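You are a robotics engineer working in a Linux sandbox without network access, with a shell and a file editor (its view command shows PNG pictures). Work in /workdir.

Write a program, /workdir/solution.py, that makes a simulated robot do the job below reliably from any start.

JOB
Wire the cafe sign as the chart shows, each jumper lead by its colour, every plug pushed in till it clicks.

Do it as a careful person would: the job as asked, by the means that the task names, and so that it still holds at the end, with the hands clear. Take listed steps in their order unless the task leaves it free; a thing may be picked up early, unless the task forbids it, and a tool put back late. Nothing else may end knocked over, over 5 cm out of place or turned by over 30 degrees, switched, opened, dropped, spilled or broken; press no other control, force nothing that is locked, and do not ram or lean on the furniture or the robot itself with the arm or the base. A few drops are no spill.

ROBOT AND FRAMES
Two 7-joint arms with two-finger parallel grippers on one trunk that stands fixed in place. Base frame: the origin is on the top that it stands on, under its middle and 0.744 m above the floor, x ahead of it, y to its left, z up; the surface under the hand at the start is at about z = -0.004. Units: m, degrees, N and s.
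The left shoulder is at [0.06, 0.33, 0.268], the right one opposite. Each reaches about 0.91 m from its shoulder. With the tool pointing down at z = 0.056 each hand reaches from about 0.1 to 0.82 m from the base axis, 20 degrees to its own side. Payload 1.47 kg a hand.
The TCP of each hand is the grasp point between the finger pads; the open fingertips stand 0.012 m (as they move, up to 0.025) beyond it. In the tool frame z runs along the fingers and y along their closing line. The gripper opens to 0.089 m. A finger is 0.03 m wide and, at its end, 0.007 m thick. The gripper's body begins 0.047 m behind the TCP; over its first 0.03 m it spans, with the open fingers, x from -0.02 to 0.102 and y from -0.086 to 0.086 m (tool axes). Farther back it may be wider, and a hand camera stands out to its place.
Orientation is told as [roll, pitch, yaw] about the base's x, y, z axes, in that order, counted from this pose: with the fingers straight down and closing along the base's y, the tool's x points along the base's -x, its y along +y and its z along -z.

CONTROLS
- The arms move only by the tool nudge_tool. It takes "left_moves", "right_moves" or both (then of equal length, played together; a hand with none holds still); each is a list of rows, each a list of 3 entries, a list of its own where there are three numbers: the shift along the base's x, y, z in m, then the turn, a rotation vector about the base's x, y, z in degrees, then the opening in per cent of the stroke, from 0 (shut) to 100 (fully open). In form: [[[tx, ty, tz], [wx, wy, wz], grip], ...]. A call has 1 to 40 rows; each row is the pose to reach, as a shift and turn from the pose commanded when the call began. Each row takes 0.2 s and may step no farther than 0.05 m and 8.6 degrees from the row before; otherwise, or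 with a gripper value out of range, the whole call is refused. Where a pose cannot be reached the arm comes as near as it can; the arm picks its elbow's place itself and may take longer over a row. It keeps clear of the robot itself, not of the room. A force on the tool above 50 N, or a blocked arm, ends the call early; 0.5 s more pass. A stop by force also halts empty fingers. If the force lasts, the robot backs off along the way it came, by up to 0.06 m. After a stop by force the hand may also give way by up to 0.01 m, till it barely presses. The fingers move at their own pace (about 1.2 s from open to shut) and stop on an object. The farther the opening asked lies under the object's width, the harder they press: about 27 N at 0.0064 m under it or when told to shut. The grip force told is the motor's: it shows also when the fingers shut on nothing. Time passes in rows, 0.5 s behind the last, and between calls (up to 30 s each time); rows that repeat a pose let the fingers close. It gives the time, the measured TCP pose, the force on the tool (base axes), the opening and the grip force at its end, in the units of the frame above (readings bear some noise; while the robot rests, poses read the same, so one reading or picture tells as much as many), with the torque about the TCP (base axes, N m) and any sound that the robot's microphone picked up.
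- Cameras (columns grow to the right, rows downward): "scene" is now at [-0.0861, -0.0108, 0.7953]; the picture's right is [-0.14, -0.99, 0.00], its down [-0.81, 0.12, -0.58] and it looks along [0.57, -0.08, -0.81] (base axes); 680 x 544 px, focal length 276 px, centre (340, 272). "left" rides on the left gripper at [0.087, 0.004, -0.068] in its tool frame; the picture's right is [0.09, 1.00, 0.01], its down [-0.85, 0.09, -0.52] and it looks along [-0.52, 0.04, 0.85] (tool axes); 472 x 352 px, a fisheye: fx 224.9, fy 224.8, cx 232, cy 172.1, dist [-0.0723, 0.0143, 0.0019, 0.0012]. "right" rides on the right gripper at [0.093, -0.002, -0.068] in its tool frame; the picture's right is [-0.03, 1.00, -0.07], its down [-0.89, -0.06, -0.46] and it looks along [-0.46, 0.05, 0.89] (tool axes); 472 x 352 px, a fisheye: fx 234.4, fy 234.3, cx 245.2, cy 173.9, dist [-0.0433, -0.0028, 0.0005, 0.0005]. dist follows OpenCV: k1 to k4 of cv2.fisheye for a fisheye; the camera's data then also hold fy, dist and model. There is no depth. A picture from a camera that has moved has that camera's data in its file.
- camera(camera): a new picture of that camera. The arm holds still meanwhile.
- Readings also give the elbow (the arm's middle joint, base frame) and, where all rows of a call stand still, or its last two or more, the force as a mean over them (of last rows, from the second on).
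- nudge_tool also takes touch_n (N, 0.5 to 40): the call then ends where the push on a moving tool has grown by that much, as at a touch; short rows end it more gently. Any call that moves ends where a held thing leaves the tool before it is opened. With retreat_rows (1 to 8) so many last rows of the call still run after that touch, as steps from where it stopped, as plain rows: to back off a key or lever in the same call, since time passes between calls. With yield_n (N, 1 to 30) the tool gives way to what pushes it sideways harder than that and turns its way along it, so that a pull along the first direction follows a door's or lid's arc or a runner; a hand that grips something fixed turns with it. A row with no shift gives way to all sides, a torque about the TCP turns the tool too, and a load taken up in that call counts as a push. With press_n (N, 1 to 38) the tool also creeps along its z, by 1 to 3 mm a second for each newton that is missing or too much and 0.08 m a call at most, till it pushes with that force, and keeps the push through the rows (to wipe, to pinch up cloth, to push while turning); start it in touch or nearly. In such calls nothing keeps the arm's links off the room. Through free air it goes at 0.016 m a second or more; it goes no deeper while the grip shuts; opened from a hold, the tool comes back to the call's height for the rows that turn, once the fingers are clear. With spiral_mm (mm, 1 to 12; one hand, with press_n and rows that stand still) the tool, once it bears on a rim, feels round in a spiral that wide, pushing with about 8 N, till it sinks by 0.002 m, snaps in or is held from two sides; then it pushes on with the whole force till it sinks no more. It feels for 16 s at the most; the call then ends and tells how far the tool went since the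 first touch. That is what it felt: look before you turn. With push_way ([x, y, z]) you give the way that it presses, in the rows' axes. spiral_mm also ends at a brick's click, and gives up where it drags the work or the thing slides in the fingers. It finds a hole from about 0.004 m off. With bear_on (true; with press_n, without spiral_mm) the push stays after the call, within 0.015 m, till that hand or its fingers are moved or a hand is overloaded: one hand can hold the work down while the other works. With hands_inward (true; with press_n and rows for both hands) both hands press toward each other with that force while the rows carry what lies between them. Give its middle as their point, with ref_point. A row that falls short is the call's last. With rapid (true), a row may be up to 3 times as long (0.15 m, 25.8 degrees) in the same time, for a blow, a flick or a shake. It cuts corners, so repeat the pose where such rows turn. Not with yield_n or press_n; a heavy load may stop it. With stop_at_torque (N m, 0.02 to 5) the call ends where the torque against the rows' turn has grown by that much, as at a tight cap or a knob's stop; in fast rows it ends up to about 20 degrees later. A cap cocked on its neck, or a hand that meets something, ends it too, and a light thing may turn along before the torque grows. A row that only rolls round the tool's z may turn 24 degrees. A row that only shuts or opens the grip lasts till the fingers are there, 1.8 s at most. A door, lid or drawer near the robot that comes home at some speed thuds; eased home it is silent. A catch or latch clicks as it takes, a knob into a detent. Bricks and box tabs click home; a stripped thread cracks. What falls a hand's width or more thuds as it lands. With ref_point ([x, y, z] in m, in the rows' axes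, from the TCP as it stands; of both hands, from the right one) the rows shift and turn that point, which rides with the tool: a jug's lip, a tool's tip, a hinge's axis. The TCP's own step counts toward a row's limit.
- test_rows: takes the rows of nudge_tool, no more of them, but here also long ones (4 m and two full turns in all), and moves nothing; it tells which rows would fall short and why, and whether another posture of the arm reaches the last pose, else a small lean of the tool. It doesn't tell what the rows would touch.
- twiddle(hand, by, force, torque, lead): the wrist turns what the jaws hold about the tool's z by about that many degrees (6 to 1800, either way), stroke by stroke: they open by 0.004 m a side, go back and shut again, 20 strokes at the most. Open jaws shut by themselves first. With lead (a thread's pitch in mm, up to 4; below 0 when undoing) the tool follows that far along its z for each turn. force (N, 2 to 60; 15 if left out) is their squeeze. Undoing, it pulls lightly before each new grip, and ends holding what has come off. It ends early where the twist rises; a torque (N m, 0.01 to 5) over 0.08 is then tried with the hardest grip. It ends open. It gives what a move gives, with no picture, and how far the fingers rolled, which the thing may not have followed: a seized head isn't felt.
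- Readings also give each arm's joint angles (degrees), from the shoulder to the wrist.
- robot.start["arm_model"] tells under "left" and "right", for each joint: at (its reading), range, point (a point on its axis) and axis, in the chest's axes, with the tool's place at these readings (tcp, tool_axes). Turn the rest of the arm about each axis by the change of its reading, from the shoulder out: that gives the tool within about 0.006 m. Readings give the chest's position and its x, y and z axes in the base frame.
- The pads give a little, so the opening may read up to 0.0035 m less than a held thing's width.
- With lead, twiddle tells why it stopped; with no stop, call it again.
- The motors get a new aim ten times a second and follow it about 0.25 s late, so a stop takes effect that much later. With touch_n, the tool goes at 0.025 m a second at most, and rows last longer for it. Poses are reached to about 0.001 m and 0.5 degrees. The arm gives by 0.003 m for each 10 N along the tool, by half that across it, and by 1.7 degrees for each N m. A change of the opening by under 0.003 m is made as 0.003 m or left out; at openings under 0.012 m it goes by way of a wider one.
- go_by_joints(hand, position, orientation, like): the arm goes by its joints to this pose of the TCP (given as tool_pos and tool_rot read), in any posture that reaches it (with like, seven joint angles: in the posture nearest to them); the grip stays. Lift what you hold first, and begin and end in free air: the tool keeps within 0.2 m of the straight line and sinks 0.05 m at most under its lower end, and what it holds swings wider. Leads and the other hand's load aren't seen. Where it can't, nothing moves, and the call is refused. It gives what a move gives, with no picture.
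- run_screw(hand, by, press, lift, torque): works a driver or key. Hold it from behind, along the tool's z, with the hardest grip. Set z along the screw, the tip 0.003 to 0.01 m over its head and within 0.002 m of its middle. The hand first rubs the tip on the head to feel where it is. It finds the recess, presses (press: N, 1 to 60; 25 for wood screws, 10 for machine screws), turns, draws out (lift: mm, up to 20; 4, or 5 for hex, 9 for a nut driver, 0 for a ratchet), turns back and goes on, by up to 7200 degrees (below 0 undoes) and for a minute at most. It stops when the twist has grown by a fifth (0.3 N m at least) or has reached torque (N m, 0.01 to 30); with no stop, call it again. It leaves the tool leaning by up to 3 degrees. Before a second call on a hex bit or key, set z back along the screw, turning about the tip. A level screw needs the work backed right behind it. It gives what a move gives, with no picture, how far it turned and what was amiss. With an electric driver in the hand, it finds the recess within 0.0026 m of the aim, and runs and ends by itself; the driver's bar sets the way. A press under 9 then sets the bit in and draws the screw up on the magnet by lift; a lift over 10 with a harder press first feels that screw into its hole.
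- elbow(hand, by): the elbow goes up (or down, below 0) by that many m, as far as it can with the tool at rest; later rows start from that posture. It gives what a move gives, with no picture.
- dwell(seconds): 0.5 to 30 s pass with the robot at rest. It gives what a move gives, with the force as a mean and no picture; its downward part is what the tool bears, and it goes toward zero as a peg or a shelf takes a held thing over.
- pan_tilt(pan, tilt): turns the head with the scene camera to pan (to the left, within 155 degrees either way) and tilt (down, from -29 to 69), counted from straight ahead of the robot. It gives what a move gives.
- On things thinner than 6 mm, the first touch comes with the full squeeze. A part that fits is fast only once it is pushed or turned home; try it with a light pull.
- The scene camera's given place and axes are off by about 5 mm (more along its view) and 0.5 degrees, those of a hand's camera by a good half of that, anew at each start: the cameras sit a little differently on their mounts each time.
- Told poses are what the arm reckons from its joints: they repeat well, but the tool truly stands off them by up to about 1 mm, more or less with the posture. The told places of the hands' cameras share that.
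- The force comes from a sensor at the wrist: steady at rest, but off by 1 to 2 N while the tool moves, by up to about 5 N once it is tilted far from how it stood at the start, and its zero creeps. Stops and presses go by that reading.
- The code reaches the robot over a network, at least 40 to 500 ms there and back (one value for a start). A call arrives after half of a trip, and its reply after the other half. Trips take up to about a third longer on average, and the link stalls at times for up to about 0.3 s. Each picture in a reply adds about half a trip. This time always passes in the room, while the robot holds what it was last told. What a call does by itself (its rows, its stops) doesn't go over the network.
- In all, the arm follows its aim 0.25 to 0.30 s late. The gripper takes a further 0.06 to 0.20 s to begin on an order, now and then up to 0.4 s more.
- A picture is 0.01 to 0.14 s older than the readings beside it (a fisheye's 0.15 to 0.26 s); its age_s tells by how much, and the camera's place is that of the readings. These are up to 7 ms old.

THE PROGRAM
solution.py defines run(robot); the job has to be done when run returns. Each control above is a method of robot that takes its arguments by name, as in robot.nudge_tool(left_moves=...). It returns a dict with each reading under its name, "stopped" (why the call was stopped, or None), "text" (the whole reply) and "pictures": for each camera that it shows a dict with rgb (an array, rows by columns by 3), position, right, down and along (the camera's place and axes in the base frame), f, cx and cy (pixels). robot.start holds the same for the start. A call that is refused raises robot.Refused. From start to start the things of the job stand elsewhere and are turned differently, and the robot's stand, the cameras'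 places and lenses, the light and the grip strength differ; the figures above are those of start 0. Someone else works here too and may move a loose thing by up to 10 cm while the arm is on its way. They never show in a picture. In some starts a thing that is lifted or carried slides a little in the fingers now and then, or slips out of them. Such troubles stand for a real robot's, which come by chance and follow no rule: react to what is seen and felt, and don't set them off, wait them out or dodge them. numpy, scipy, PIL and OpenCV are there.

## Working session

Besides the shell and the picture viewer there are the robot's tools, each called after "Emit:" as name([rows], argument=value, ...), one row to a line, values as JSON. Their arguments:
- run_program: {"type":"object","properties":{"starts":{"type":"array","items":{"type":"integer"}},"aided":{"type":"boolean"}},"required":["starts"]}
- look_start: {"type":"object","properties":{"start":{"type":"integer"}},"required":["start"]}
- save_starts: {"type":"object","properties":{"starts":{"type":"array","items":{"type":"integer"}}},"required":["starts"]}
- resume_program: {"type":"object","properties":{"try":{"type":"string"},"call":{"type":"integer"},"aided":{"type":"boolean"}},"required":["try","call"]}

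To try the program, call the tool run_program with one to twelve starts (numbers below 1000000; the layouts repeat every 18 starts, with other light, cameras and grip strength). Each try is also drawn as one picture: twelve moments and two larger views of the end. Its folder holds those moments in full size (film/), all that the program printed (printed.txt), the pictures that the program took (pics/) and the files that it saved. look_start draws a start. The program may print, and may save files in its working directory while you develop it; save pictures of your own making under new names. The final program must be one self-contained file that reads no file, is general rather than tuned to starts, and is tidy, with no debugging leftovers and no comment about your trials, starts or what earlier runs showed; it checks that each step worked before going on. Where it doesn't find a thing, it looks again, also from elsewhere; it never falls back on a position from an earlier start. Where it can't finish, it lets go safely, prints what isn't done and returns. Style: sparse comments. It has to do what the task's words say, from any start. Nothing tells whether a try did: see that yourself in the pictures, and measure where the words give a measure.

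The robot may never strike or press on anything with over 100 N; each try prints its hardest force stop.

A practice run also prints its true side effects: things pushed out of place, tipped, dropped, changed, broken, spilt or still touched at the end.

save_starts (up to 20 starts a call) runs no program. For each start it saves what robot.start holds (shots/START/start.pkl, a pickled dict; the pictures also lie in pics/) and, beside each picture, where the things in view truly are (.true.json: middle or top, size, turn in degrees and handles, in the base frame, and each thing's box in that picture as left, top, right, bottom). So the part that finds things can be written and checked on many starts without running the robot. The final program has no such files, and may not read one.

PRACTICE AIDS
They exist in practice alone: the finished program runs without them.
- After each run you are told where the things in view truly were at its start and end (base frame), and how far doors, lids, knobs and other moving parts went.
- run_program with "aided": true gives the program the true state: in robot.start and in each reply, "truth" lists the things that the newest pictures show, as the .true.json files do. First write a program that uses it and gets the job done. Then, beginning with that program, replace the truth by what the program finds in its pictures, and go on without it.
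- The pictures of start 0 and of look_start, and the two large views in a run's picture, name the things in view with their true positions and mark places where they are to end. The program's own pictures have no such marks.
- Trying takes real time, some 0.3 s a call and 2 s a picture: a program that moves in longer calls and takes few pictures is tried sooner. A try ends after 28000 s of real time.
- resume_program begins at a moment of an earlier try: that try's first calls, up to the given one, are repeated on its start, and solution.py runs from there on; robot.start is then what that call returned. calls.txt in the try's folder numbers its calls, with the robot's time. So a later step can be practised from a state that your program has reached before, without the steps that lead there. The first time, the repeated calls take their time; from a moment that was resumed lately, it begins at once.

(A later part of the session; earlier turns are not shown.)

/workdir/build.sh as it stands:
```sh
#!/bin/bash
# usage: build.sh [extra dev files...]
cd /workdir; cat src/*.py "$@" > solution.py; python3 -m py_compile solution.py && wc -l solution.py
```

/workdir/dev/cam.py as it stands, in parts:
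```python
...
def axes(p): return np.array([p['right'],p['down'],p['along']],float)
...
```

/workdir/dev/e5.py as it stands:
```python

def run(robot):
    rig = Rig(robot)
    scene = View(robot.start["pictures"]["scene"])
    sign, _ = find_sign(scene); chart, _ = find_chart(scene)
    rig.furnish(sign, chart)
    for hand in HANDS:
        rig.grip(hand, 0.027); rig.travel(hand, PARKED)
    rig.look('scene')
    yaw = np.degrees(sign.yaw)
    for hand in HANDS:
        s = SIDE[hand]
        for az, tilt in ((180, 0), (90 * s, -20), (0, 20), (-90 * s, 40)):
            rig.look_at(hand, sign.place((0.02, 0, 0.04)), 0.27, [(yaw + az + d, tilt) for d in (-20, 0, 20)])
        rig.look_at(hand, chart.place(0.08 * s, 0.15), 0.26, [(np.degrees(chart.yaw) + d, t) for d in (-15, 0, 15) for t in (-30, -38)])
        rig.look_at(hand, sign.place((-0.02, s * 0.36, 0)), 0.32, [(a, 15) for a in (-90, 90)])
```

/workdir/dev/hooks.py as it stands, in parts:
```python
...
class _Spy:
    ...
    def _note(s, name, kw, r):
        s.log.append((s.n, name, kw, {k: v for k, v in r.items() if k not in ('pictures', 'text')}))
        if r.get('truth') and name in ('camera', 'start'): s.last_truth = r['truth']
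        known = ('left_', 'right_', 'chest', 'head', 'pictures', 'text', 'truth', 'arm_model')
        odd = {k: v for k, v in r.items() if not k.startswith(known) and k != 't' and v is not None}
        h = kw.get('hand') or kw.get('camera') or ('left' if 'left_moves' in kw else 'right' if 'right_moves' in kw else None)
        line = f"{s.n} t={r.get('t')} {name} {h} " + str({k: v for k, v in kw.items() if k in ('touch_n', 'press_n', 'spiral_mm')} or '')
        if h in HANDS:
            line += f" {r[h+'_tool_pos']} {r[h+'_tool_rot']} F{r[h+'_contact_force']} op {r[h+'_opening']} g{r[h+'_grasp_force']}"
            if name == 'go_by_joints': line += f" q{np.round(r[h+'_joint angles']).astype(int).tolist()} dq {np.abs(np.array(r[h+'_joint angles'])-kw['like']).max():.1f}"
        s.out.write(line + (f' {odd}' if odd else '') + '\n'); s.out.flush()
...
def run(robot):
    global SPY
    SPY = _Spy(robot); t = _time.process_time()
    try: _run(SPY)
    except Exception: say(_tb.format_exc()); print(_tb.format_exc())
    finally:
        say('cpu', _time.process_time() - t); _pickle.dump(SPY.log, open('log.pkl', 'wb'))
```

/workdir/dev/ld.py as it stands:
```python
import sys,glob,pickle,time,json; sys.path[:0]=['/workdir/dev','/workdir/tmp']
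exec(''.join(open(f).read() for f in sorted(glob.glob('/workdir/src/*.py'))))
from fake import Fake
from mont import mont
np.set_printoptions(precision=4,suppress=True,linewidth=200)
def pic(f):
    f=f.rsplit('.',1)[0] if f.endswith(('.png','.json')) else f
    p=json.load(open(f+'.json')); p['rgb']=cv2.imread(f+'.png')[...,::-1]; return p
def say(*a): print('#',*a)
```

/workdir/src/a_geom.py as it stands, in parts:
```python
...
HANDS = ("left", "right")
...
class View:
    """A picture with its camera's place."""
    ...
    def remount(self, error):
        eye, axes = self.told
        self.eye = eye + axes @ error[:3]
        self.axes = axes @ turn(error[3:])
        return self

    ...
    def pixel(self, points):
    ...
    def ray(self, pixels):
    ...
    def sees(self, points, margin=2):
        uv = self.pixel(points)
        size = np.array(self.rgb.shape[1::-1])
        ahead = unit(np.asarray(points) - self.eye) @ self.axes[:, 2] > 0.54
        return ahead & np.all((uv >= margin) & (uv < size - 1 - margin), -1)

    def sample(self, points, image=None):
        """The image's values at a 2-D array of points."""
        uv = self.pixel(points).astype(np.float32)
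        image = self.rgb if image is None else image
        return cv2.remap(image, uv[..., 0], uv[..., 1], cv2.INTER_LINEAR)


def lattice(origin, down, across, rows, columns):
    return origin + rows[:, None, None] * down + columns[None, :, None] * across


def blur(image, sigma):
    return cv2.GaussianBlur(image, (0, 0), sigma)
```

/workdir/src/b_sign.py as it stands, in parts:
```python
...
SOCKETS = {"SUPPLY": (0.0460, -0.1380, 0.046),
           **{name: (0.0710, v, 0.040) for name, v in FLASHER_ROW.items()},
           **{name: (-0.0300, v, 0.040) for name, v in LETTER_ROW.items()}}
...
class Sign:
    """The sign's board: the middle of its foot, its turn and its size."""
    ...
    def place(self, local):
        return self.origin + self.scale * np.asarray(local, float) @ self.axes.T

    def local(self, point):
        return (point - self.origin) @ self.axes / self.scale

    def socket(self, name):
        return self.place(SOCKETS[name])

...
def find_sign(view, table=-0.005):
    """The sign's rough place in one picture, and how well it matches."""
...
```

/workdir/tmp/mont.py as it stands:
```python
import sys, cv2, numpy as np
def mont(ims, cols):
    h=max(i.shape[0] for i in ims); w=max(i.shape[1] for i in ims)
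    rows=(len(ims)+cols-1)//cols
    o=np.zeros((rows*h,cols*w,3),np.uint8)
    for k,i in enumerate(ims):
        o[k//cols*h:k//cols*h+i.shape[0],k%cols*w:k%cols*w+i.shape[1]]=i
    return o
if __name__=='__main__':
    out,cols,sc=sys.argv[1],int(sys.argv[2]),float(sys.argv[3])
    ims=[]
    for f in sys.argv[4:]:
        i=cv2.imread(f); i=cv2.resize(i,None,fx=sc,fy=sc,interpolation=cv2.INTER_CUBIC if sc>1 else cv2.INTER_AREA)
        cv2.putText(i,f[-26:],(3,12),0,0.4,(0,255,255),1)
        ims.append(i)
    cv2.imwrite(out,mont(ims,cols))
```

Emit:
run_program(starts=[0,9,14,6], aided=true)

```text
start 0: the program ran to its end; ended at 28 s after 17 calls; force stops 0; side effects: none; picture: runs/008_start0/film.png
truly, at the start (base frame, m): red jumper lead middle [0.431, -0.412, 0.003]; red jumper plug middle [0.553, -0.383, 0.007], turned 114.0 degrees; red jumper plug middle [0.343, -0.374, 0.007], turned 13.0 degrees; yellow jumper lead middle [0.513, 0.329, 0.003]; yellow jumper plug middle [0.635, 0.301, 0.007], turned 74.0 degrees; yellow jumper plug middle [0.4, 0.375, 0.007], turned 62.0 degrees; green jumper lead middle [0.442, -0.482, 0.003]; green jumper plug middle [0.561, -0.504, 0.007], turned 71.0 degrees; green jumper plug middle [0.32, -0.467, 0.007], turned 74.0 degrees; blue jumper lead middle [0.481, 0.236, 0.003]; blue jumper plug middle [0.602, 0.267, 0.007], turned 104.0 degrees; blue jumper plug middle [0.36, 0.229, 0.007], turned 83.0 degrees; white jumper lead middle [0.42, -0.32, 0.003]; white jumper plug middle [0.547, -0.337, 0.007], turned 74.0 degrees; white jumper plug middle [0.299, -0.311, 0.007], turned 105.0 degrees; black parts tray middle [0.434, -0.399, 0.003], turned 87.0 degrees
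truly, at the end (base frame, m): red jumper lead middle [0.431, -0.412, 0.003]; red jumper plug middle [0.553, -0.383, 0.007], turned 114.0 degrees; red jumper plug middle [0.343, -0.374, 0.007], turned 13.0 degrees; yellow jumper lead middle [0.513, 0.329, 0.003]; yellow jumper plug middle [0.635, 0.301, 0.007], turned 74.0 degrees; yellow jumper plug middle [0.4, 0.375, 0.007], turned 62.0 degrees; green jumper lead middle [0.442, -0.482, 0.003]; green jumper plug middle [0.561, -0.504, 0.007], turned 71.0 degrees; green jumper plug middle [0.32, -0.467, 0.007], turned 74.0 degrees; blue jumper lead middle [0.481, 0.236, 0.003]; blue jumper plug middle [0.602, 0.267, 0.007], turned 104.0 degrees; blue jumper plug middle [0.36, 0.229, 0.007], turned 83.0 degrees; white jumper lead middle [0.42, -0.32, 0.003]; white jumper plug middle [0.547, -0.337, 0.007], turned 74.0 degrees; white jumper plug middle [0.299, -0.311, 0.007], turned 105.0 degrees; cafe sign board middle [0.506, -0.046, 0.019], turned 91.0 degrees
Traceback (most recent call last):
  File "solution.py", line 624, in run
    try: _run(SPY)
         ~~~~^^^^^
  File "solution.py", line 587, in run
    rig.look_at(hand, sign.place((0.02, 0, 0.04)), 0.27, [(yaw + az + d, tilt) for d in (-20, 0, 20)])
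    ~~~~~~~~~~~^^^^^^^^^^^^^^^^^^^^^^^^^^^^^^^^^^^^^^^^^^^^^^^^^^^^^^^^^^^^^^^^^^^^^^^^^^^^^^^^^^^^^^^
  File "solution.py", line 573, in look_at
    return self.look(hand)
           ~~~~~~~~~^^^^^^
  File "solution.py", line 456, in look
    return View(self.call("camera", camera=camera)["pictures"][camera]).remount(self.mount[camera])
                ~~~~~~~~~^^^^^^^^^^^^^^^^^^^^^^^^^
  File "solution.py", line 442, in call
    reply = getattr(self.robot, control)(**arguments)
  File "solution.py", line 616, in f
    s.n += 1; s._note(name, kw, r); return r
              ~~~~~~~^^^^^^^^^^^^^
  File "solution.py", line 606, in _note
    line += f" {r[h+'_tool_pos']} {r[h+'_tool_rot']} F{r[h+'_contact_force']} op {r[h+'_opening']} g{r[h+'_grasp_force']}"
                ~^^^^^^^^^^^^^^^
KeyError: 'left_tool_pos'

start 9: the program ran to its end; ended at 31 s after 17 calls; force stops 0; side effects: none; picture: runs/008_start9/film.png
truly, at the start (base frame, m): red jumper lead middle [0.476, -0.279, 0.004]; red jumper plug middle [0.59, -0.242, 0.007], turned 82.0 degrees; red jumper plug middle [0.362, -0.33, 0.007], turned 106.0 degrees; yellow jumper lead middle [0.352, 0.499, 0.004]; yellow jumper plug middle [0.476, 0.497, 0.007], turned 102.0 degrees; yellow jumper plug middle [0.225, 0.475, 0.007], turned 113.0 degrees; green jumper lead middle [0.476, -0.314, 0.005]; green jumper plug middle [0.594, -0.359, 0.007], turned 81.0 degrees; green jumper plug middle [0.35, -0.297, 0.007], turned 101.0 degrees; blue jumper lead middle [0.362, 0.395, 0.004]; blue jumper plug middle [0.485, 0.411, 0.007], turned 108.0 degrees; blue jumper plug middle [0.245, 0.416, 0.007], turned 68.0 degrees; white jumper lead middle [0.453, -0.202, 0.004]; white jumper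 plug middle [0.577, -0.166, 0.008], turned 96.0 degrees; white jumper plug middle [0.336, -0.19, 0.007], turned 83.0 degrees; wiring chart middle [0.203, 0.038, 0.13], turned 99.0 degrees
truly, at the end (base frame, m): red jumper lead middle [0.476, -0.279, 0.004]; red jumper plug middle [0.59, -0.242, 0.007], turned 82.0 degrees; red jumper plug middle [0.362, -0.33, 0.007], turned 106.0 degrees; yellow jumper lead middle [0.352, 0.499, 0.004]; yellow jumper plug middle [0.476, 0.497, 0.007], turned 102.0 degrees; yellow jumper plug middle [0.225, 0.475, 0.007], turned 113.0 degrees; green jumper lead middle [0.476, -0.314, 0.005]; green jumper plug middle [0.594, -0.359, 0.007], turned 81.0 degrees; green jumper plug middle [0.35, -0.297, 0.007], turned 101.0 degrees; blue jumper lead middle [0.362, 0.395, 0.004]; blue jumper plug middle [0.485, 0.411, 0.007], turned 108.0 degrees; blue jumper plug middle [0.245, 0.416, 0.007], turned 68.0 degrees; white jumper lead middle [0.453, -0.202, 0.004]; white jumper plug middle [0.577, -0.166, 0.008], turned 96.0 degrees; white jumper plug middle [0.336, -0.19, 0.007], turned 83.0 degrees; cafe sign board middle [0.443, 0.102, 0.02], turned 98.0 degrees
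Traceback (most recent call last):
  File "solution.py", line 624, in run
    try: _run(SPY)
         ~~~~^^^^^
  File "solution.py", line 587, in run
    rig.look_at(hand, sign.place((0.02, 0, 0.04)), 0.27, [(yaw + az + d, tilt) for d in (-20, 0, 20)])
    ~~~~~~~~~~~^^^^^^^^^^^^^^^^^^^^^^^^^^^^^^^^^^^^^^^^^^^^^^^^^^^^^^^^^^^^^^^^^^^^^^^^^^^^^^^^^^^^^^^
  File "solution.py", line 573, in look_at
    return self.look(hand)
           ~~~~~~~~~^^^^^^
  File "solution.py", line 456, in look
    return View(self.call("camera", camera=camera)["pictures"][camera]).remount(self.mount[camera])
                ~~~~~~~~~^^^^^^^^^^^^^^^^^^^^^^^^^
  File "solution.py", line 442, in call
    reply = getattr(self.robot, control)(**arguments)
  File "solution.py", line 616, in f
    s.n += 1; s._note(name, kw, r); return r
              ~~~~~~~^^^^^^^^^^^^^
  File "solution.py", line 606, in _note
    line += f" {r[h+'_tool_pos']} {r[h+'_tool_rot']} F{r[h+'_contact_force']} op {r[h+'_opening']} g{r[h+'_grasp_force']}"
                ~^^^^^^^^^^^^^^^
KeyError: 'left_tool_pos'

start 14: the program ran to its end; ended at 28 s after 17 calls; force stops 0; side effects: none; picture: runs/008_start14/film.png
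truly, at the start (base frame, m): red jumper lead middle [0.47, -0.418, 0.007]; red jumper plug middle [0.588, -0.374, 0.009], turned 138.0 degrees; red jumper plug middle [0.348, -0.4, 0.009], turned 71.0 degrees; yellow jumper lead middle [0.408, 0.327, 0.005]; yellow jumper plug middle [0.508, 0.403, 0.009], turned 131.0 degrees; yellow jumper plug middle [0.301, 0.316, 0.009], turned 67.0 degrees; green jumper lead middle [0.473, -0.425, 0.005]; green jumper plug middle [0.583, -0.441, 0.009], turned 65.0 degrees; green jumper plug middle [0.354, -0.437, 0.009], turned 92.0 degrees; blue jumper lead middle [0.407, 0.284, 0.005]; blue jumper plug middle [0.511, 0.264, 0.009], turned 33.0 degrees; blue jumper plug middle [0.286, 0.253, 0.009], turned 104.0 degrees; white jumper lead middle [0.461, -0.334, 0.005]; white jumper plug middle [0.585, -0.302, 0.009], turned 105.0 degrees; white jumper plug middle [0.341, -0.336, 0.009], turned 78.0 degrees; cafe sign board middle [0.476, 0.011, 0.022], turned 96.0 degrees
truly, at the end (base frame, m): red jumper lead middle [0.47, -0.418, 0.007]; red jumper plug middle [0.588, -0.374, 0.009], turned 138.0 degrees; red jumper plug middle [0.348, -0.4, 0.009], turned 71.0 degrees; yellow jumper lead middle [0.408, 0.327, 0.005]; yellow jumper plug middle [0.508, 0.403, 0.009], turned 131.0 degrees; yellow jumper plug middle [0.301, 0.316, 0.009], turned 67.0 degrees; green jumper lead middle [0.473, -0.425, 0.005]; green jumper plug middle [0.583, -0.441, 0.009], turned 65.0 degrees; green jumper plug middle [0.354, -0.437, 0.009], turned 92.0 degrees; blue jumper lead middle [0.407, 0.284, 0.005]; blue jumper plug middle [0.511, 0.264, 0.009], turned 33.0 degrees; blue jumper plug middle [0.286, 0.253, 0.009], turned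 104.0 degrees; white jumper lead middle [0.461, -0.334, 0.005]; white jumper plug middle [0.585, -0.302, 0.009], turned 105.0 degrees; white jumper plug middle [0.341, -0.336, 0.009], turned 78.0 degrees; cafe sign board middle [0.476, 0.011, 0.022], turned 96.0 degrees
Traceback (most recent call last):
  File "solution.py", line 624, in run
    try: _run(SPY)
         ~~~~^^^^^
  File "solution.py", line 587, in run
    rig.look_at(hand, sign.place((0.02, 0, 0.04)), 0.27, [(yaw + az + d, tilt) for d in (-20, 0, 20)])
    ~~~~~~~~~~~^^^^^^^^^^^^^^^^^^^^^^^^^^^^^^^^^^^^^^^^^^^^^^^^^^^^^^^^^^^^^^^^^^^^^^^^^^^^^^^^^^^^^^^
  File "solution.py", line 573, in look_at
    return self.look(hand)
           ~~~~~~~~~^^^^^^
  File "solution.py", line 456, in look
    return View(self.call("camera", camera=camera)["pictures"][camera]).remount(self.mount[camera])
                ~~~~~~~~~^^^^^^^^^^^^^^^^^^^^^^^^^
  File "solution.py", line 442, in call
    reply = getattr(self.robot, control)(**arguments)
  File "solution.py", line 616, in f
    s.n += 1; s._note(name, kw, r); return r
              ~~~~~~~^^^^^^^^^^^^^
  File "solution.py", line 606, in _note
    line += f" {r[h+'_tool_pos']} {r[h+'_tool_rot']} F{r[h+'_contact_force']} op {r[h+'_opening']} g{r[h+'_grasp_force']}"
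                ~^^^^^^^^^^^^^^^
KeyError: 'left_tool_pos'

start 6: the program ran to its end; ended at 28 s after 17 calls; force stops 0; side effects: none; picture: runs/008_start6/film.png
truly, at the start (base frame, m): red jumper lead middle [0.471, -0.278, 0.003]; red jumper plug middle [0.589, -0.236, 0.007], turned 111.0 degrees; red jumper plug middle [0.359, -0.269, 0.007], turned 57.0 degrees; yellow jumper lead middle [0.432, 0.533, 0.003]; yellow jumper plug middle [0.523, 0.484, 0.007], turned 22.0 degrees; yellow jumper plug middle [0.308, 0.526, 0.007], turned 95.0 degrees; green jumper lead middle [0.515, -0.298, 0.003]; green jumper plug middle [0.632, -0.297, 0.007], turned 75.0 degrees; green jumper plug middle [0.413, -0.365, 0.007], turned 151.0 degrees; blue jumper lead middle [0.385, 0.431, 0.004]; blue jumper plug middle [0.508, 0.431, 0.007], turned 115.0 degrees; blue jumper plug middle [0.296, 0.504, 0.007], turned 58.0 degrees; white jumper lead middle [0.516, -0.216, 0.003]; white jumper plug middle [0.636, -0.169, 0.007], turned 127.0 degrees; white jumper plug middle [0.392, -0.237, 0.007], turned 75.0 degrees; black parts tray middle [0.502, -0.272, 0.004], turned 96.0 degrees
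truly, at the end (base frame, m): red jumper lead middle [0.471, -0.278, 0.003]; red jumper plug middle [0.589, -0.236, 0.007], turned 111.0 degrees; red jumper plug middle [0.359, -0.269, 0.007], turned 57.0 degrees; yellow jumper lead middle [0.432, 0.533, 0.003]; yellow jumper plug middle [0.523, 0.484, 0.007], turned 22.0 degrees; yellow jumper plug middle [0.308, 0.526, 0.007], turned 95.0 degrees; green jumper lead middle [0.515, -0.298, 0.003]; green jumper plug middle [0.632, -0.297, 0.007], turned 75.0 degrees; green jumper plug middle [0.413, -0.365, 0.007], turned 151.0 degrees; blue jumper lead middle [0.385, 0.431, 0.004]; blue jumper plug middle [0.508, 0.431, 0.007], turned 115.0 degrees; blue jumper plug middle [0.296, 0.504, 0.007], turned 58.0 degrees; white jumper lead middle [0.516, -0.216, 0.003]; white jumper plug middle [0.636, -0.169, 0.007], turned 127.0 degrees; white jumper plug middle [0.392, -0.237, 0.007], turned 75.0 degrees; cafe sign board middle [0.439, 0.119, 0.02], turned 91.0 degrees
Traceback (most recent call last):
  File "solution.py", line 624, in run
    try: _run(SPY)
         ~~~~^^^^^
  File "solution.py", line 587, in run
    rig.look_at(hand, sign.place((0.02, 0, 0.04)), 0.27, [(yaw + az + d, tilt) for d in (-20, 0, 20)])
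    ~~~~~~~~~~~^^^^^^^^^^^^^^^^^^^^^^^^^^^^^^^^^^^^^^^^^^^^^^^^^^^^^^^^^^^^^^^^^^^^^^^^^^^^^^^^^^^^^^^
  File "solution.py", line 573, in look_at
    return self.look(hand)
           ~~~~~~~~~^^^^^^
  File "solution.py", line 456, in look
    return View(self.call("camera", camera=camera)["pictures"][camera]).remount(self.mount[camera])
                ~~~~~~~~~^^^^^^^^^^^^^^^^^^^^^^^^^
  File "solution.py", line 442, in call
    reply = getattr(self.robot, control)(**arguments)
  File "solution.py", line 616, in f
    s.n += 1; s._note(name, kw, r); return r
              ~~~~~~~^^^^^^^^^^^^^
  File "solution.py", line 606, in _note
    line += f" {r[h+'_tool_pos']} {r[h+'_tool_rot']} F{r[h+'_contact_force']} op {r[h+'_opening']} g{r[h+'_grasp_force']}"
                ~^^^^^^^^^^^^^^^
KeyError: 'left_tool_pos'
```

```bash
cd /workdir && sed -i "s/        if h in HANDS:/        if h in HANDS and h+'_tool_pos' in r:/; s/; print(_tb.format_exc())/; print(_tb.format_exc()[-200:])/" dev/hooks.py && ./build.sh dev/e5.py dev/hooks.py; cut -c1-220 runs/008_start0/trace.txt | head -18
```

```text
627 solution.py
0 t=0.0 start None 
1 t=5.4 nudge_tool left  [0.4595, 0.0517, 0.357] [0.0, 0.0, 0.0] F[-0.1, 0.0, 0.1] op 0.0273 g0.0 {"left joints allow a turn about the tool's z of": [30.0, -320.0]}
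2 t=6.9 go_by_joints left  [0.4971, 0.1888, 0.3837] [-0.9, -5.8, 47.3] F[0.1, 0.3, 0.0] op 0.0273 g0.1 q[28, -6, -7, 98, -6, 84, -111] dq 2.0
3 t=8.4 go_by_joints left  [0.4967, 0.3328, 0.3956] [-6.0, -5.0, 94.4] F[0.0, -0.3, -0.2] op 0.0273 g0.1 q[36, -13, -28, 103, -12, 84, -77] dq 0.8
4 t=9.8 go_by_joints left  [0.4634, 0.4649, 0.3712] [-4.5, -0.2, 139.8] F[0.0, 0.1, -0.3] op 0.0273 g0.1 q[41, -21, -47, 107, -19, 84, -43] dq 1.0
5 t=11.4 go_by_joints left  [0.4075, 0.5682, 0.3065] [2.1, -1.9, -176.7] F[-0.4, 0.2, 0.0] op 0.0273 g0.0 q[42, -26, -64, 112, -22, 83, -12] dq 2.5
6 t=13.7 nudge_tool right  [0.4108, -0.341, 0.3096] [-0.1, -0.1, 0.0] F[-0.1, -0.3, -0.1] op 0.0267 g0.1 {"right joints allow a turn about the tool's z of": [360.0, -70.0]}
7 t=15.1 go_by_joints right  [0.4225, -0.392, 0.3061] [-0.7, 1.8, -45.6] F[0.1, 0.3, 0.1] op 0.0267 g0.0 q[61, -40, -52, 122, -29, 87, -116] dq 1.7
8 t=16.7 go_by_joints right  [0.4271, -0.4474, 0.3042] [-2.3, 1.6, -91.3] F[-0.3, -0.2, -0.1] op 0.0267 g0.0 q[55, -35, -56, 119, -27, 86, -81] dq 2.1
9 t=18.2 go_by_joints right  [0.4226, -0.5067, 0.3041] [-3.0, -0.4, -137.4] F[-0.1, -0.1, -0.1] op 0.0267 g0.1 q[49, -31, -60, 116, -25, 84, -46] dq 2.2
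10 t=19.7 go_by_joints right  [0.4077, -0.5678, 0.306] [-1.9, -2.1, 176.6] F[-0.2, 0.3, 0.2] op 0.0267 g0.1 q[42, -26, -64, 112, -22, 83, -12] dq 2.6
11 t=None camera scene  {'taken': ''}
12 t=20.7 go_by_joints right  [0.4079, -0.5676, 0.3061] [-1.8, -2.1, 176.8] F[-0.3, 0.2, 0.0] op 0.0267 g0.1 q[42, -26, -64, 112, -22, 83, -12] dq 2.5
13 t=22.2 go_by_joints left  [0.5326, 0.412, 0.3813] [-10.9, -4.4, 131.4] F[0.5, -0.1, 0.2] op 0.0273 g0.1 q[38, -6, -40, 99, -15, 80, -49] dq 2.1
14 t=24.5 go_by_joints left  [0.5974, 0.1817, 0.3387] [-5.1, -11.8, 75.3] F[0.5, 0.4, -0.1] op 0.0273 g0.0 q[38, 13, -20, 86, -8, 78, -86] dq 1.2
15 t=26.2 go_by_joints left  [0.562, -0.047, 0.2277] [0.1, 0.2, 19.8] F[-0.1, 0.3, 0.2] op 0.0273 g0.0 q[36, 32, 0, 72, 0, 75, -123] dq 0.5
16 t=27.3 dwell None 
# Traceback (most recent call last):
```

Emit:
run_program(starts=[0,9,14], aided=true)

```text
start 0: the program ran to its end; ended at 111 s after 88 calls; force stops 0; side effects: none; picture: runs/009_start0/film.png
truly, at the start (base frame, m): red jumper lead middle [0.431, -0.412, 0.003]; red jumper plug middle [0.553, -0.383, 0.007], turned 114.0 degrees; red jumper plug middle [0.343, -0.374, 0.007], turned 13.0 degrees; yellow jumper lead middle [0.513, 0.329, 0.003]; yellow jumper plug middle [0.635, 0.301, 0.007], turned 74.0 degrees; yellow jumper plug middle [0.4, 0.375, 0.007], turned 62.0 degrees; green jumper lead middle [0.442, -0.482, 0.003]; green jumper plug middle [0.561, -0.504, 0.007], turned 71.0 degrees; green jumper plug middle [0.32, -0.467, 0.007], turned 74.0 degrees; blue jumper lead middle [0.481, 0.236, 0.003]; blue jumper plug middle [0.602, 0.267, 0.007], turned 104.0 degrees; blue jumper plug middle [0.36, 0.229, 0.007], turned 83.0 degrees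; white jumper lead middle [0.42, -0.32, 0.003]; white jumper plug middle [0.547, -0.337, 0.007], turned 74.0 degrees; white jumper plug middle [0.299, -0.311, 0.007], turned 105.0 degrees; black parts tray middle [0.434, -0.399, 0.003], turned 87.0 degrees
truly, at the end (base frame, m): red jumper lead middle [0.431, -0.412, 0.003]; red jumper plug middle [0.553, -0.383, 0.007], turned 114.0 degrees; red jumper plug middle [0.343, -0.374, 0.007], turned 13.0 degrees; yellow jumper lead middle [0.513, 0.329, 0.003]; yellow jumper plug middle [0.635, 0.301, 0.007], turned 74.0 degrees; yellow jumper plug middle [0.4, 0.375, 0.007], turned 62.0 degrees; green jumper lead middle [0.442, -0.482, 0.003]; green jumper plug middle [0.561, -0.504, 0.007], turned 71.0 degrees; green jumper plug middle [0.32, -0.467, 0.007], turned 74.0 degrees; blue jumper lead middle [0.481, 0.236, 0.003]; blue jumper plug middle [0.602, 0.267, 0.007], turned 104.0 degrees; blue jumper plug middle [0.36, 0.229, 0.007], turned 83.0 degrees; white jumper lead middle [0.42, -0.32, 0.003]; white jumper plug middle [0.547, -0.337, 0.007], turned 74.0 degrees; white jumper plug middle [0.299, -0.311, 0.007], turned 105.0 degrees; black parts tray middle [0.434, -0.399, 0.003], turned 87.0 degrees

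start 9: the program ran to its end; ended at 134 s after 88 calls; force stops 0; side effects: none; picture: runs/009_start9/film.png
truly, at the start (base frame, m): red jumper lead middle [0.476, -0.279, 0.004]; red jumper plug middle [0.59, -0.242, 0.007], turned 82.0 degrees; red jumper plug middle [0.362, -0.33, 0.007], turned 106.0 degrees; yellow jumper lead middle [0.352, 0.499, 0.004]; yellow jumper plug middle [0.476, 0.497, 0.007], turned 102.0 degrees; yellow jumper plug middle [0.225, 0.475, 0.007], turned 113.0 degrees; green jumper lead middle [0.476, -0.314, 0.005]; green jumper plug middle [0.594, -0.359, 0.007], turned 81.0 degrees; green jumper plug middle [0.35, -0.297, 0.007], turned 101.0 degrees; blue jumper lead middle [0.362, 0.395, 0.004]; blue jumper plug middle [0.485, 0.411, 0.007], turned 108.0 degrees; blue jumper plug middle [0.245, 0.416, 0.007], turned 68.0 degrees; white jumper lead middle [0.453, -0.202, 0.004]; white jumper plug middle [0.577, -0.166, 0.008], turned 96.0 degrees; white jumper plug middle [0.336, -0.19, 0.007], turned 83.0 degrees; wiring chart middle [0.203, 0.038, 0.13], turned 99.0 degrees
truly, at the end (base frame, m): red jumper lead middle [0.476, -0.279, 0.004]; red jumper plug middle [0.59, -0.242, 0.007], turned 82.0 degrees; red jumper plug middle [0.362, -0.33, 0.007], turned 106.0 degrees; yellow jumper lead middle [0.352, 0.499, 0.004]; yellow jumper plug middle [0.476, 0.497, 0.007], turned 102.0 degrees; yellow jumper plug middle [0.225, 0.475, 0.007], turned 113.0 degrees; green jumper lead middle [0.476, -0.314, 0.005]; green jumper plug middle [0.594, -0.359, 0.007], turned 81.0 degrees; green jumper plug middle [0.35, -0.297, 0.007], turned 101.0 degrees; blue jumper lead middle [0.362, 0.395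, 0.004]; blue jumper plug middle [0.485, 0.411, 0.007], turned 108.0 degrees; blue jumper plug middle [0.245, 0.416, 0.007], turned 68.0 degrees; white jumper lead middle [0.453, -0.202, 0.004]; white jumper plug middle [0.577, -0.166, 0.008], turned 96.0 degrees; white jumper plug middle [0.336, -0.19, 0.007], turned 83.0 degrees; black parts tray middle [0.489, -0.268, 0.004], turned 96.0 degrees

start 14: the program ran to its end; ended at 114 s after 89 calls; force stops 0; side effects: none; picture: runs/009_start14/film.png
truly, at the start (base frame, m): red jumper lead middle [0.47, -0.418, 0.007]; red jumper plug middle [0.588, -0.374, 0.009], turned 138.0 degrees; red jumper plug middle [0.348, -0.4, 0.009], turned 71.0 degrees; yellow jumper lead middle [0.408, 0.327, 0.005]; yellow jumper plug middle [0.508, 0.403, 0.009], turned 131.0 degrees; yellow jumper plug middle [0.301, 0.316, 0.009], turned 67.0 degrees; green jumper lead middle [0.473, -0.425, 0.005]; green jumper plug middle [0.583, -0.441, 0.009], turned 65.0 degrees; green jumper plug middle [0.354, -0.437, 0.009], turned 92.0 degrees; blue jumper lead middle [0.407, 0.284, 0.005]; blue jumper plug middle [0.511, 0.264, 0.009], turned 33.0 degrees; blue jumper plug middle [0.286, 0.253, 0.009], turned 104.0 degrees; white jumper lead middle [0.461, -0.334, 0.005]; white jumper plug middle [0.585, -0.302, 0.009], turned 105.0 degrees; white jumper plug middle [0.341, -0.336, 0.009], turned 78.0 degrees; cafe sign board middle [0.476, 0.011, 0.022], turned 96.0 degrees
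truly, at the end (base frame, m): red jumper lead middle [0.47, -0.418, 0.007]; red jumper plug middle [0.588, -0.374, 0.009], turned 138.0 degrees; red jumper plug middle [0.348, -0.4, 0.009], turned 71.0 degrees; yellow jumper lead middle [0.408, 0.327, 0.005]; yellow jumper plug middle [0.508, 0.403, 0.009], turned 131.0 degrees; yellow jumper plug middle [0.301, 0.316, 0.009], turned 67.0 degrees; green jumper lead middle [0.473, -0.425, 0.005]; green jumper plug middle [0.583, -0.441, 0.009], turned 65.0 degrees; green jumper plug middle [0.354, -0.437, 0.009], turned 92.0 degrees; blue jumper lead middle [0.407, 0.284, 0.005]; blue jumper plug middle [0.511, 0.264, 0.009], turned 33.0 degrees; blue jumper plug middle [0.286, 0.253, 0.009], turned 104.0 degrees; white jumper lead middle [0.461, -0.334, 0.005]; white jumper plug middle [0.585, -0.302, 0.009], turned 105.0 degrees; white jumper plug middle [0.341, -0.336, 0.009], turned 78.0 degrees; black parts tray middle [0.479, -0.36, 0.006], turned 93.0 degrees
```

```bash
cd /workdir; grep -h -v "allow a turn\|taken" runs/009_start*/trace.txt | grep "{" | cut -c1-300 | head; grep -h -o "dq [0-9.]*" runs/009_start*/trace.txt | sort -k2 -n | tail -3; python3 tmp/mont.py tmp/a.png 4 0.9 $(ls runs/009_start14/pics/0[1-9]*_{left,right}.png)
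```

```text
dq 5.5
dq 5.5
dq 6.2
```

View /workdir/tmp/a.png

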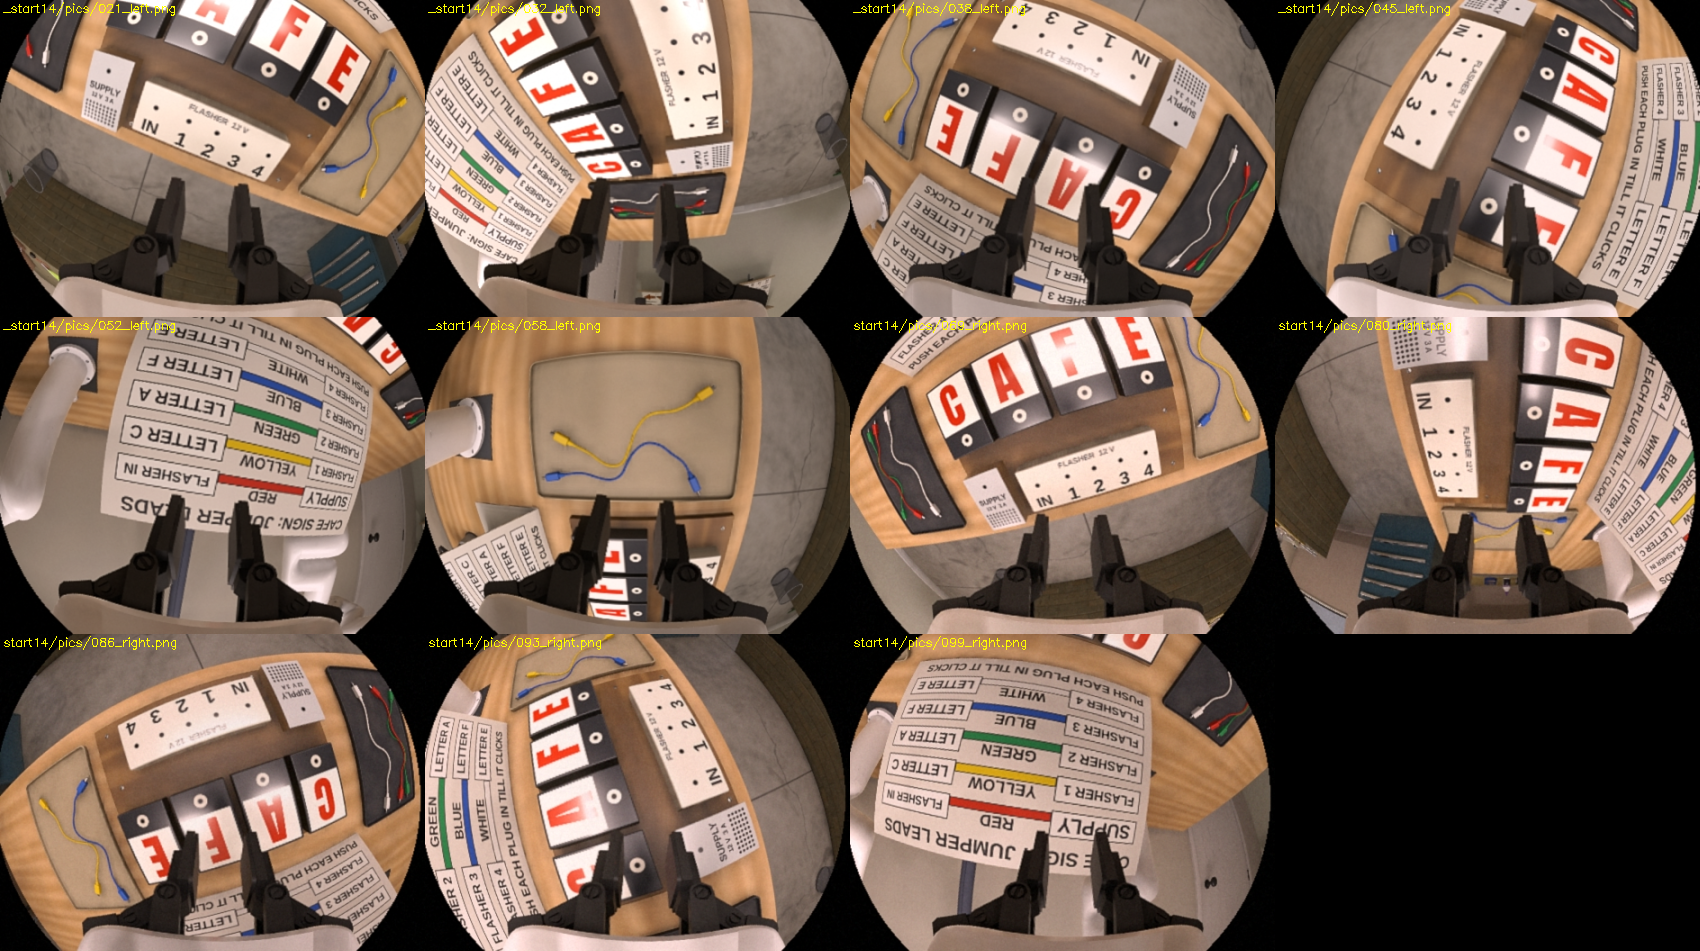

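```bash
cd /workdir && cat >> src/b_sign.py <<'E'


def dark_dots(view, sign):
    """The places of hole-sized dark dots in the plane of the sign's top."""
    step = 0.0006
    top = sign.place((0, 0, 0.04))
    grid = lattice(top, *sign.axes.T[:2], np.arange(-0.15, 0.19, step), np.arange(-0.26, 0.26, step))
    disc = blur(np.float32(np.hypot(*np.mgrid[-11:12, -11:12]) * step > 0.003), 1.6)
    match = cv2.matchTemplate(np.pad(view.sample(grid).mean(-1), 11, "edge"), disc, cv2.TM_CCOEFF_NORMED)
    i, j = np.nonzero(((match == ndimage.maximum_filter(match, 9)) & (match > 0.6) & view.sees(grid, 6))[1:-1, 1:-1])
    i, j = i + 1, j + 1
    dots = grid[i, j]
    for (di, dj), axis in zip(((1, 0), (0, 1)), sign.axes.T):
        before, after = match[i - di, j - dj], match[i + di, j + dj]
        dots += np.outer(step * (after - before) / (4 * match[i, j] - 2 * before - 2 * after + 1e-9), axis)
    return dots


def spot_holes(view, sign):
    """The pixels of the sockets' holes that a picture shows, by name."""
    dots = dark_dots(view, sign)
    if len(dots) < 5:
        return {}
    rays = sign.place(list(SOCKETS.values())) - view.eye
    due = view.eye + rays * (dots[0, 2] - view.eye[2]) / rays[:, 2:]
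    seen, due = dots @ (1, 1j, 0), due @ (1, 1j, 0)
    best = (0, None, None)
    for a, b in itertools.combinations(due, 2):
        stretch = (seen[None, :] - seen[:, None]) / (b - a)
        for i, j in zip(*np.nonzero(abs(stretch - 1) < 0.13)):
            miss = abs((seen[i] + stretch[i, j] * (due - a))[:, None] - seen)
            score = np.maximum(1 - (miss.min(1) / 0.003) ** 2, 0).sum()
            if score > best[0]:
                best = (score, miss.argmin(1), miss.min(1))
    if best[0] < 4.5:
        return {}
    return {name: view.pixel(dots[k]) for name, k, miss in zip(SOCKETS, *best[1:]) if miss < 0.0025}


def fit_sign(sign, sightings, mounts, slack=1.0):
    """The sign's place and the errors of the cameras' mounts, from (hand, view, holes) sightings."""
    known = np.concatenate([mounts[hand] for hand in HANDS])

    def unpack(x):
        return Sign(sign.origin + x[:3], sign.yaw + x[3], sign.scale + x[4]), dict(zip(HANDS, (known + x[5:17]).reshape(2, 6)))

    def misses(x):
        trial, errors = unpack(x)
        rows = [x[[2, 4]] / (slack * np.array([0.01, 0.05])), x[5:17] / (slack * np.repeat([0.003, 0.006] * 2, 3)), x[17:] / 0.0004]
        for (hand, view, holes), sag in zip(sightings, x[17:].reshape(-1, 3)):
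            places = trial.place([SOCKETS[name] for name in holes]) + sag
            rows.append((view.remount(errors[hand]).pixel(places) - list(holes.values())).ravel() / 0.2)
        return np.concatenate(rows)

    return unpack(least_squares(misses, np.zeros(17 + 3 * len(sightings)), x_scale=0.003, loss="soft_l1", f_scale=2).x)
E
cat > dev/t_survey.py <<'E'
exec(open('/workdir/dev/ld.py').read())
for d in sys.argv[1:]:
    sign,_=find_sign(View(pic(d+'/pics/000_scene')))
    S=[]
    for f in sorted(glob.glob(d+'/pics/*t.png'))[2:14]:
        v=View(pic(f)); t=time.time(); H=spot_holes(v,sign); h=f.split('_')[-1][:-4]
        print(f[-13:],len(dark_dots(v,sign)),list(H),round(time.time()-t,2))
        if H: S.append((h,v,H))
    sg,m=fit_sign(sign,S,{h:np.zeros(6) for h in HANDS})
    print(sg.origin,np.degrees(sg.yaw),sg.scale,m)
    from cam import tri
    for h,v,H in S:
        v.remount(m[h]); e=[]
        for n,uv in H.items():
            r=v.ray(uv); P=sg.socket(n); e.append(v.eye+r*(P[2]-v.eye[2])/r[2]-P)
        print(h,(np.mean(e,0)*1000).round(2),(np.std(e,0)*1000).round(2))
    o={}
    for n in SOCKETS:
        A=np.zeros((3,3));b=np.zeros(3)
        for h,v,H in S:
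            if n in H: r=v.ray(H[n]);M=np.eye(3)-np.outer(r,r);A+=M;b+=M@v.eye
        o[n]=((sg.local(np.linalg.lstsq(A,b)[0])-SOCKETS[n])*1000).round(1).tolist()
    print(o)
E
python3 dev/t_survey.py runs/009_start14 runs/009_start0  runs/009_start9
```

```text
/021_left.png 60 ['SUPPLY', 'IN', '1', '2', '3', '4', 'C', 'A', 'F', 'E'] 0.33
/032_left.png 51 ['IN', '1', '2', '3', '4', 'C', 'A', 'F', 'E'] 0.28
/038_left.png 42 ['SUPPLY', 'IN', '1', '2', '3', '4', 'C', 'A', 'F', 'E'] 0.28
/045_left.png 44 ['IN', '1', '2', '3', '4', 'C', 'A', 'F', 'E'] 0.25
/052_left.png 0 [] 0.25
/058_left.png 43 [] 0.26
069_right.png 67 ['SUPPLY', 'IN', '1', '2', '3', '4', 'C', 'A', 'F', 'E'] 0.27
080_right.png 57 ['IN', '1', '2', '3', '4', 'A', 'F', 'E'] 0.28
086_right.png 50 ['SUPPLY', 'IN', '1', '2', '3', '4', 'C', 'A', 'F', 'E'] 0.27
093_right.png 61 ['SUPPLY', 'IN', '1', '2', '3', '4', 'C', 'A', 'F', 'E'] 0.28
099_right.png 0 [] 0.25
108_right.png 32 [] 0.26
[0.4772 0.0119 0.0066] 6.0740615930738935 1.006299710357925 {'left': array([ 0.0005, -0.001 ,  0.002 ,  0.0008, -0.0025,  0.0029]), 'right': array([-0.0007, -0.0011, -0.0022,  0.0062, -0.0013,  0.0117])}
left [-0.32 -0.56 -0.  ] [0.46 0.39 0.  ]
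left [-0.28  0.2  -0.  ] [0.13 0.15 0.  ]
left [-0.2  -0.36  0.  ] [0.16 0.47 0.  ]
left [-0.54  0.02 -0.  ] [0.05 0.28 0.  ]
right [0.1  0.53 0.  ] [0.54 0.64 0.  ]
right [ 0.45  0.48 -0.  ] [0.12 0.23 0.  ]
right [0.31 0.2  0.  ] [0.18 0.63 0.  ]
right [ 0.22  0.07 -0.  ] [0.21 0.3  0.  ]
{'SUPPLY': [0.8, -1.6, -5.6], 'IN': [-0.1, 0.0, 0.2], '1': [-0.0, 0.2, 0.1], '2': [-0.0, 0.1, 0.0], '3': [0.1, 0.1, -0.0], '4': [0.1, 0.0, 0.0], 'C': [-0.2, -0.6, -0.3], 'A': [0.0, -0.3, -0.0], 'F': [0.1, -0.2, -0.1], 'E': [0.2, 0.0, 0.1]}
/021_left.png 53 ['SUPPLY', 'IN', '1', '2', '3', '4', 'C', 'A', 'F', 'E'] 0.27
/032_left.png 61 ['IN', '1', '2', '3', '4', 'C', 'A', 'F'] 0.26
/038_left.png 58 ['SUPPLY', 'IN', '1', '2', '3', '4', 'C', 'A', 'F', 'E'] 0.27
/045_left.png 59 ['IN', '1', '2', '3', '4', 'C', 'A', 'F'] 0.27
/052_left.png 0 [] 0.24
/058_left.png 79 [] 0.27
069_right.png 59 ['SUPPLY', 'IN', '1', '2', '3', '4', 'C', 'A', 'F', 'E'] 0.28
080_right.png 52 ['SUPPLY', 'IN', '1', '2', '3', '4', 'C', 'A', 'F', 'E'] 0.26
085_right.png 55 ['SUPPLY', 'IN', '1', '2', '3', '4', 'C', 'A', 'F', 'E'] 0.25
093_right.png 47 ['SUPPLY', 'IN', '1', '2', '3', '4', 'A', 'F', 'E'] 0.25
100_right.png 0 [] 0.23
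106_right.png 43 [] 0.24
[ 0.5075 -0.0455  0.0031] 0.33891720712425716 0.9824529853947986 {'left': array([-0.0001,  0.0016, -0.0001, -0.0006, -0.0014,  0.003 ]), 'right': array([ 0.0005, -0.002 , -0.0001, -0.0045,  0.0003,  0.0054])}
left [-0.49  0.03 -0.  ] [0.27 0.37 0.  ]
left [-0.32 -0.19 -0.  ] [0.37 0.14 0.  ]
left [-0.18  0.12 -0.  ] [0.08 0.42 0.  ]
left [-0.33 -0.09 -0.  ] [0.11 0.15 0.  ]
right [ 0.04  0.37 -0.  ] [0.45 0.65 0.  ]
right [ 0.4   0.12 -0.  ] [0.64 0.63 0.  ]
right [ 0.27  0.47 -0.  ] [0.11 0.58 0.  ]
right [ 0.44 -0.15 -0.  ] [0.1  0.42 0.  ]
{'SUPPLY': [0.9, -1.6, -6.2], 'IN': [-0.2, 0.1, 0.2], '1': [-0.1, 0.2, 0.2], '2': [-0.1, 0.2, 0.2], '3': [-0.1, 0.0, 0.3], '4': [0.1, 0.1, 0.1], 'C': [-0.2, -0.1, 0.1], 'A': [-0.0, -0.1, 0.0], 'F': [0.1, -0.1, 0.2], 'E': [0.3, 0.3, -0.2]}
/022_left.png 58 ['SUPPLY', 'IN', '1', '2', '3', '4', 'C', 'A', 'F', 'E'] 0.26
/033_left.png 51 ['IN', '1', '2', '3', '4', 'C', 'A', 'F', 'E'] 0.26
/038_left.png 42 ['SUPPLY', 'IN', '1', '2', '3', '4', 'C', 'A', 'F', 'E'] 0.25
/047_left.png 55 ['IN', '1', '2', '3', '4', 'C', 'A', 'F', 'E'] 0.29
/054_left.png 3 [] 0.22
/060_left.png 36 [] 0.23
072_right.png 62 ['IN', '1', '2', '3', '4', 'C', 'A', 'F', 'E'] 0.24
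083_right.png 51 ['IN', '1', '2', '3', '4', 'C', 'A', 'F', 'E'] 0.27
090_right.png 42 ['SUPPLY', 'IN', '1', '2', '3', '4', 'C', 'A', 'F', 'E'] 0.25
097_right.png 60 ['SUPPLY', 'IN', '1', '2', '3', '4', 'C', 'A', 'F', 'E'] 0.26
104_right.png 8 [] 0.23
110_right.png 50 [] 0.25
[0.4442 0.1026 0.0038] 7.915051469718349 1.0024054772777178 {'left': array([ 0.0015,  0.0025, -0.0025,  0.004 , -0.0023,  0.001 ]), 'right': array([-0.0021,  0.0007,  0.004 , -0.0018, -0.0054,  0.0086])}
left [-0.55 -0.02  0.  ] [0.4  0.35 0.  ]
left [-0.24 -0.02  0.  ] [0.1  0.12 0.  ]
left [-0.4  -0.07  0.  ] [0.15 0.43 0.  ]
left [-0.11 -0.09  0.  ] [0.03 0.19 0.  ]
right [ 0.4   0.25 -0.  ] [0.15 0.16 0.  ]
right [ 0.31  0.01 -0.  ] [0.08 0.19 0.  ]
right [0.26 0.22 0.  ] [0.18 0.6  0.  ]
right [ 0.22 -0.02  0.  ] [0.19 0.27 0.  ]
{'SUPPLY': [0.7, -1.5, -5.7], 'IN': [-0.2, 0.1, 0.2], '1': [-0.1, 0.2, 0.1], '2': [-0.0, 0.1, 0.1], '3': [-0.0, 0.1, 0.1], '4': [0.1, 0.1, -0.1], 'C': [-0.1, -0.4, -0.2], 'A': [0.0, -0.2, -0.0], 'F': [0.1, -0.2, 0.1], 'E': [0.2, -0.0, 0.1]}
```

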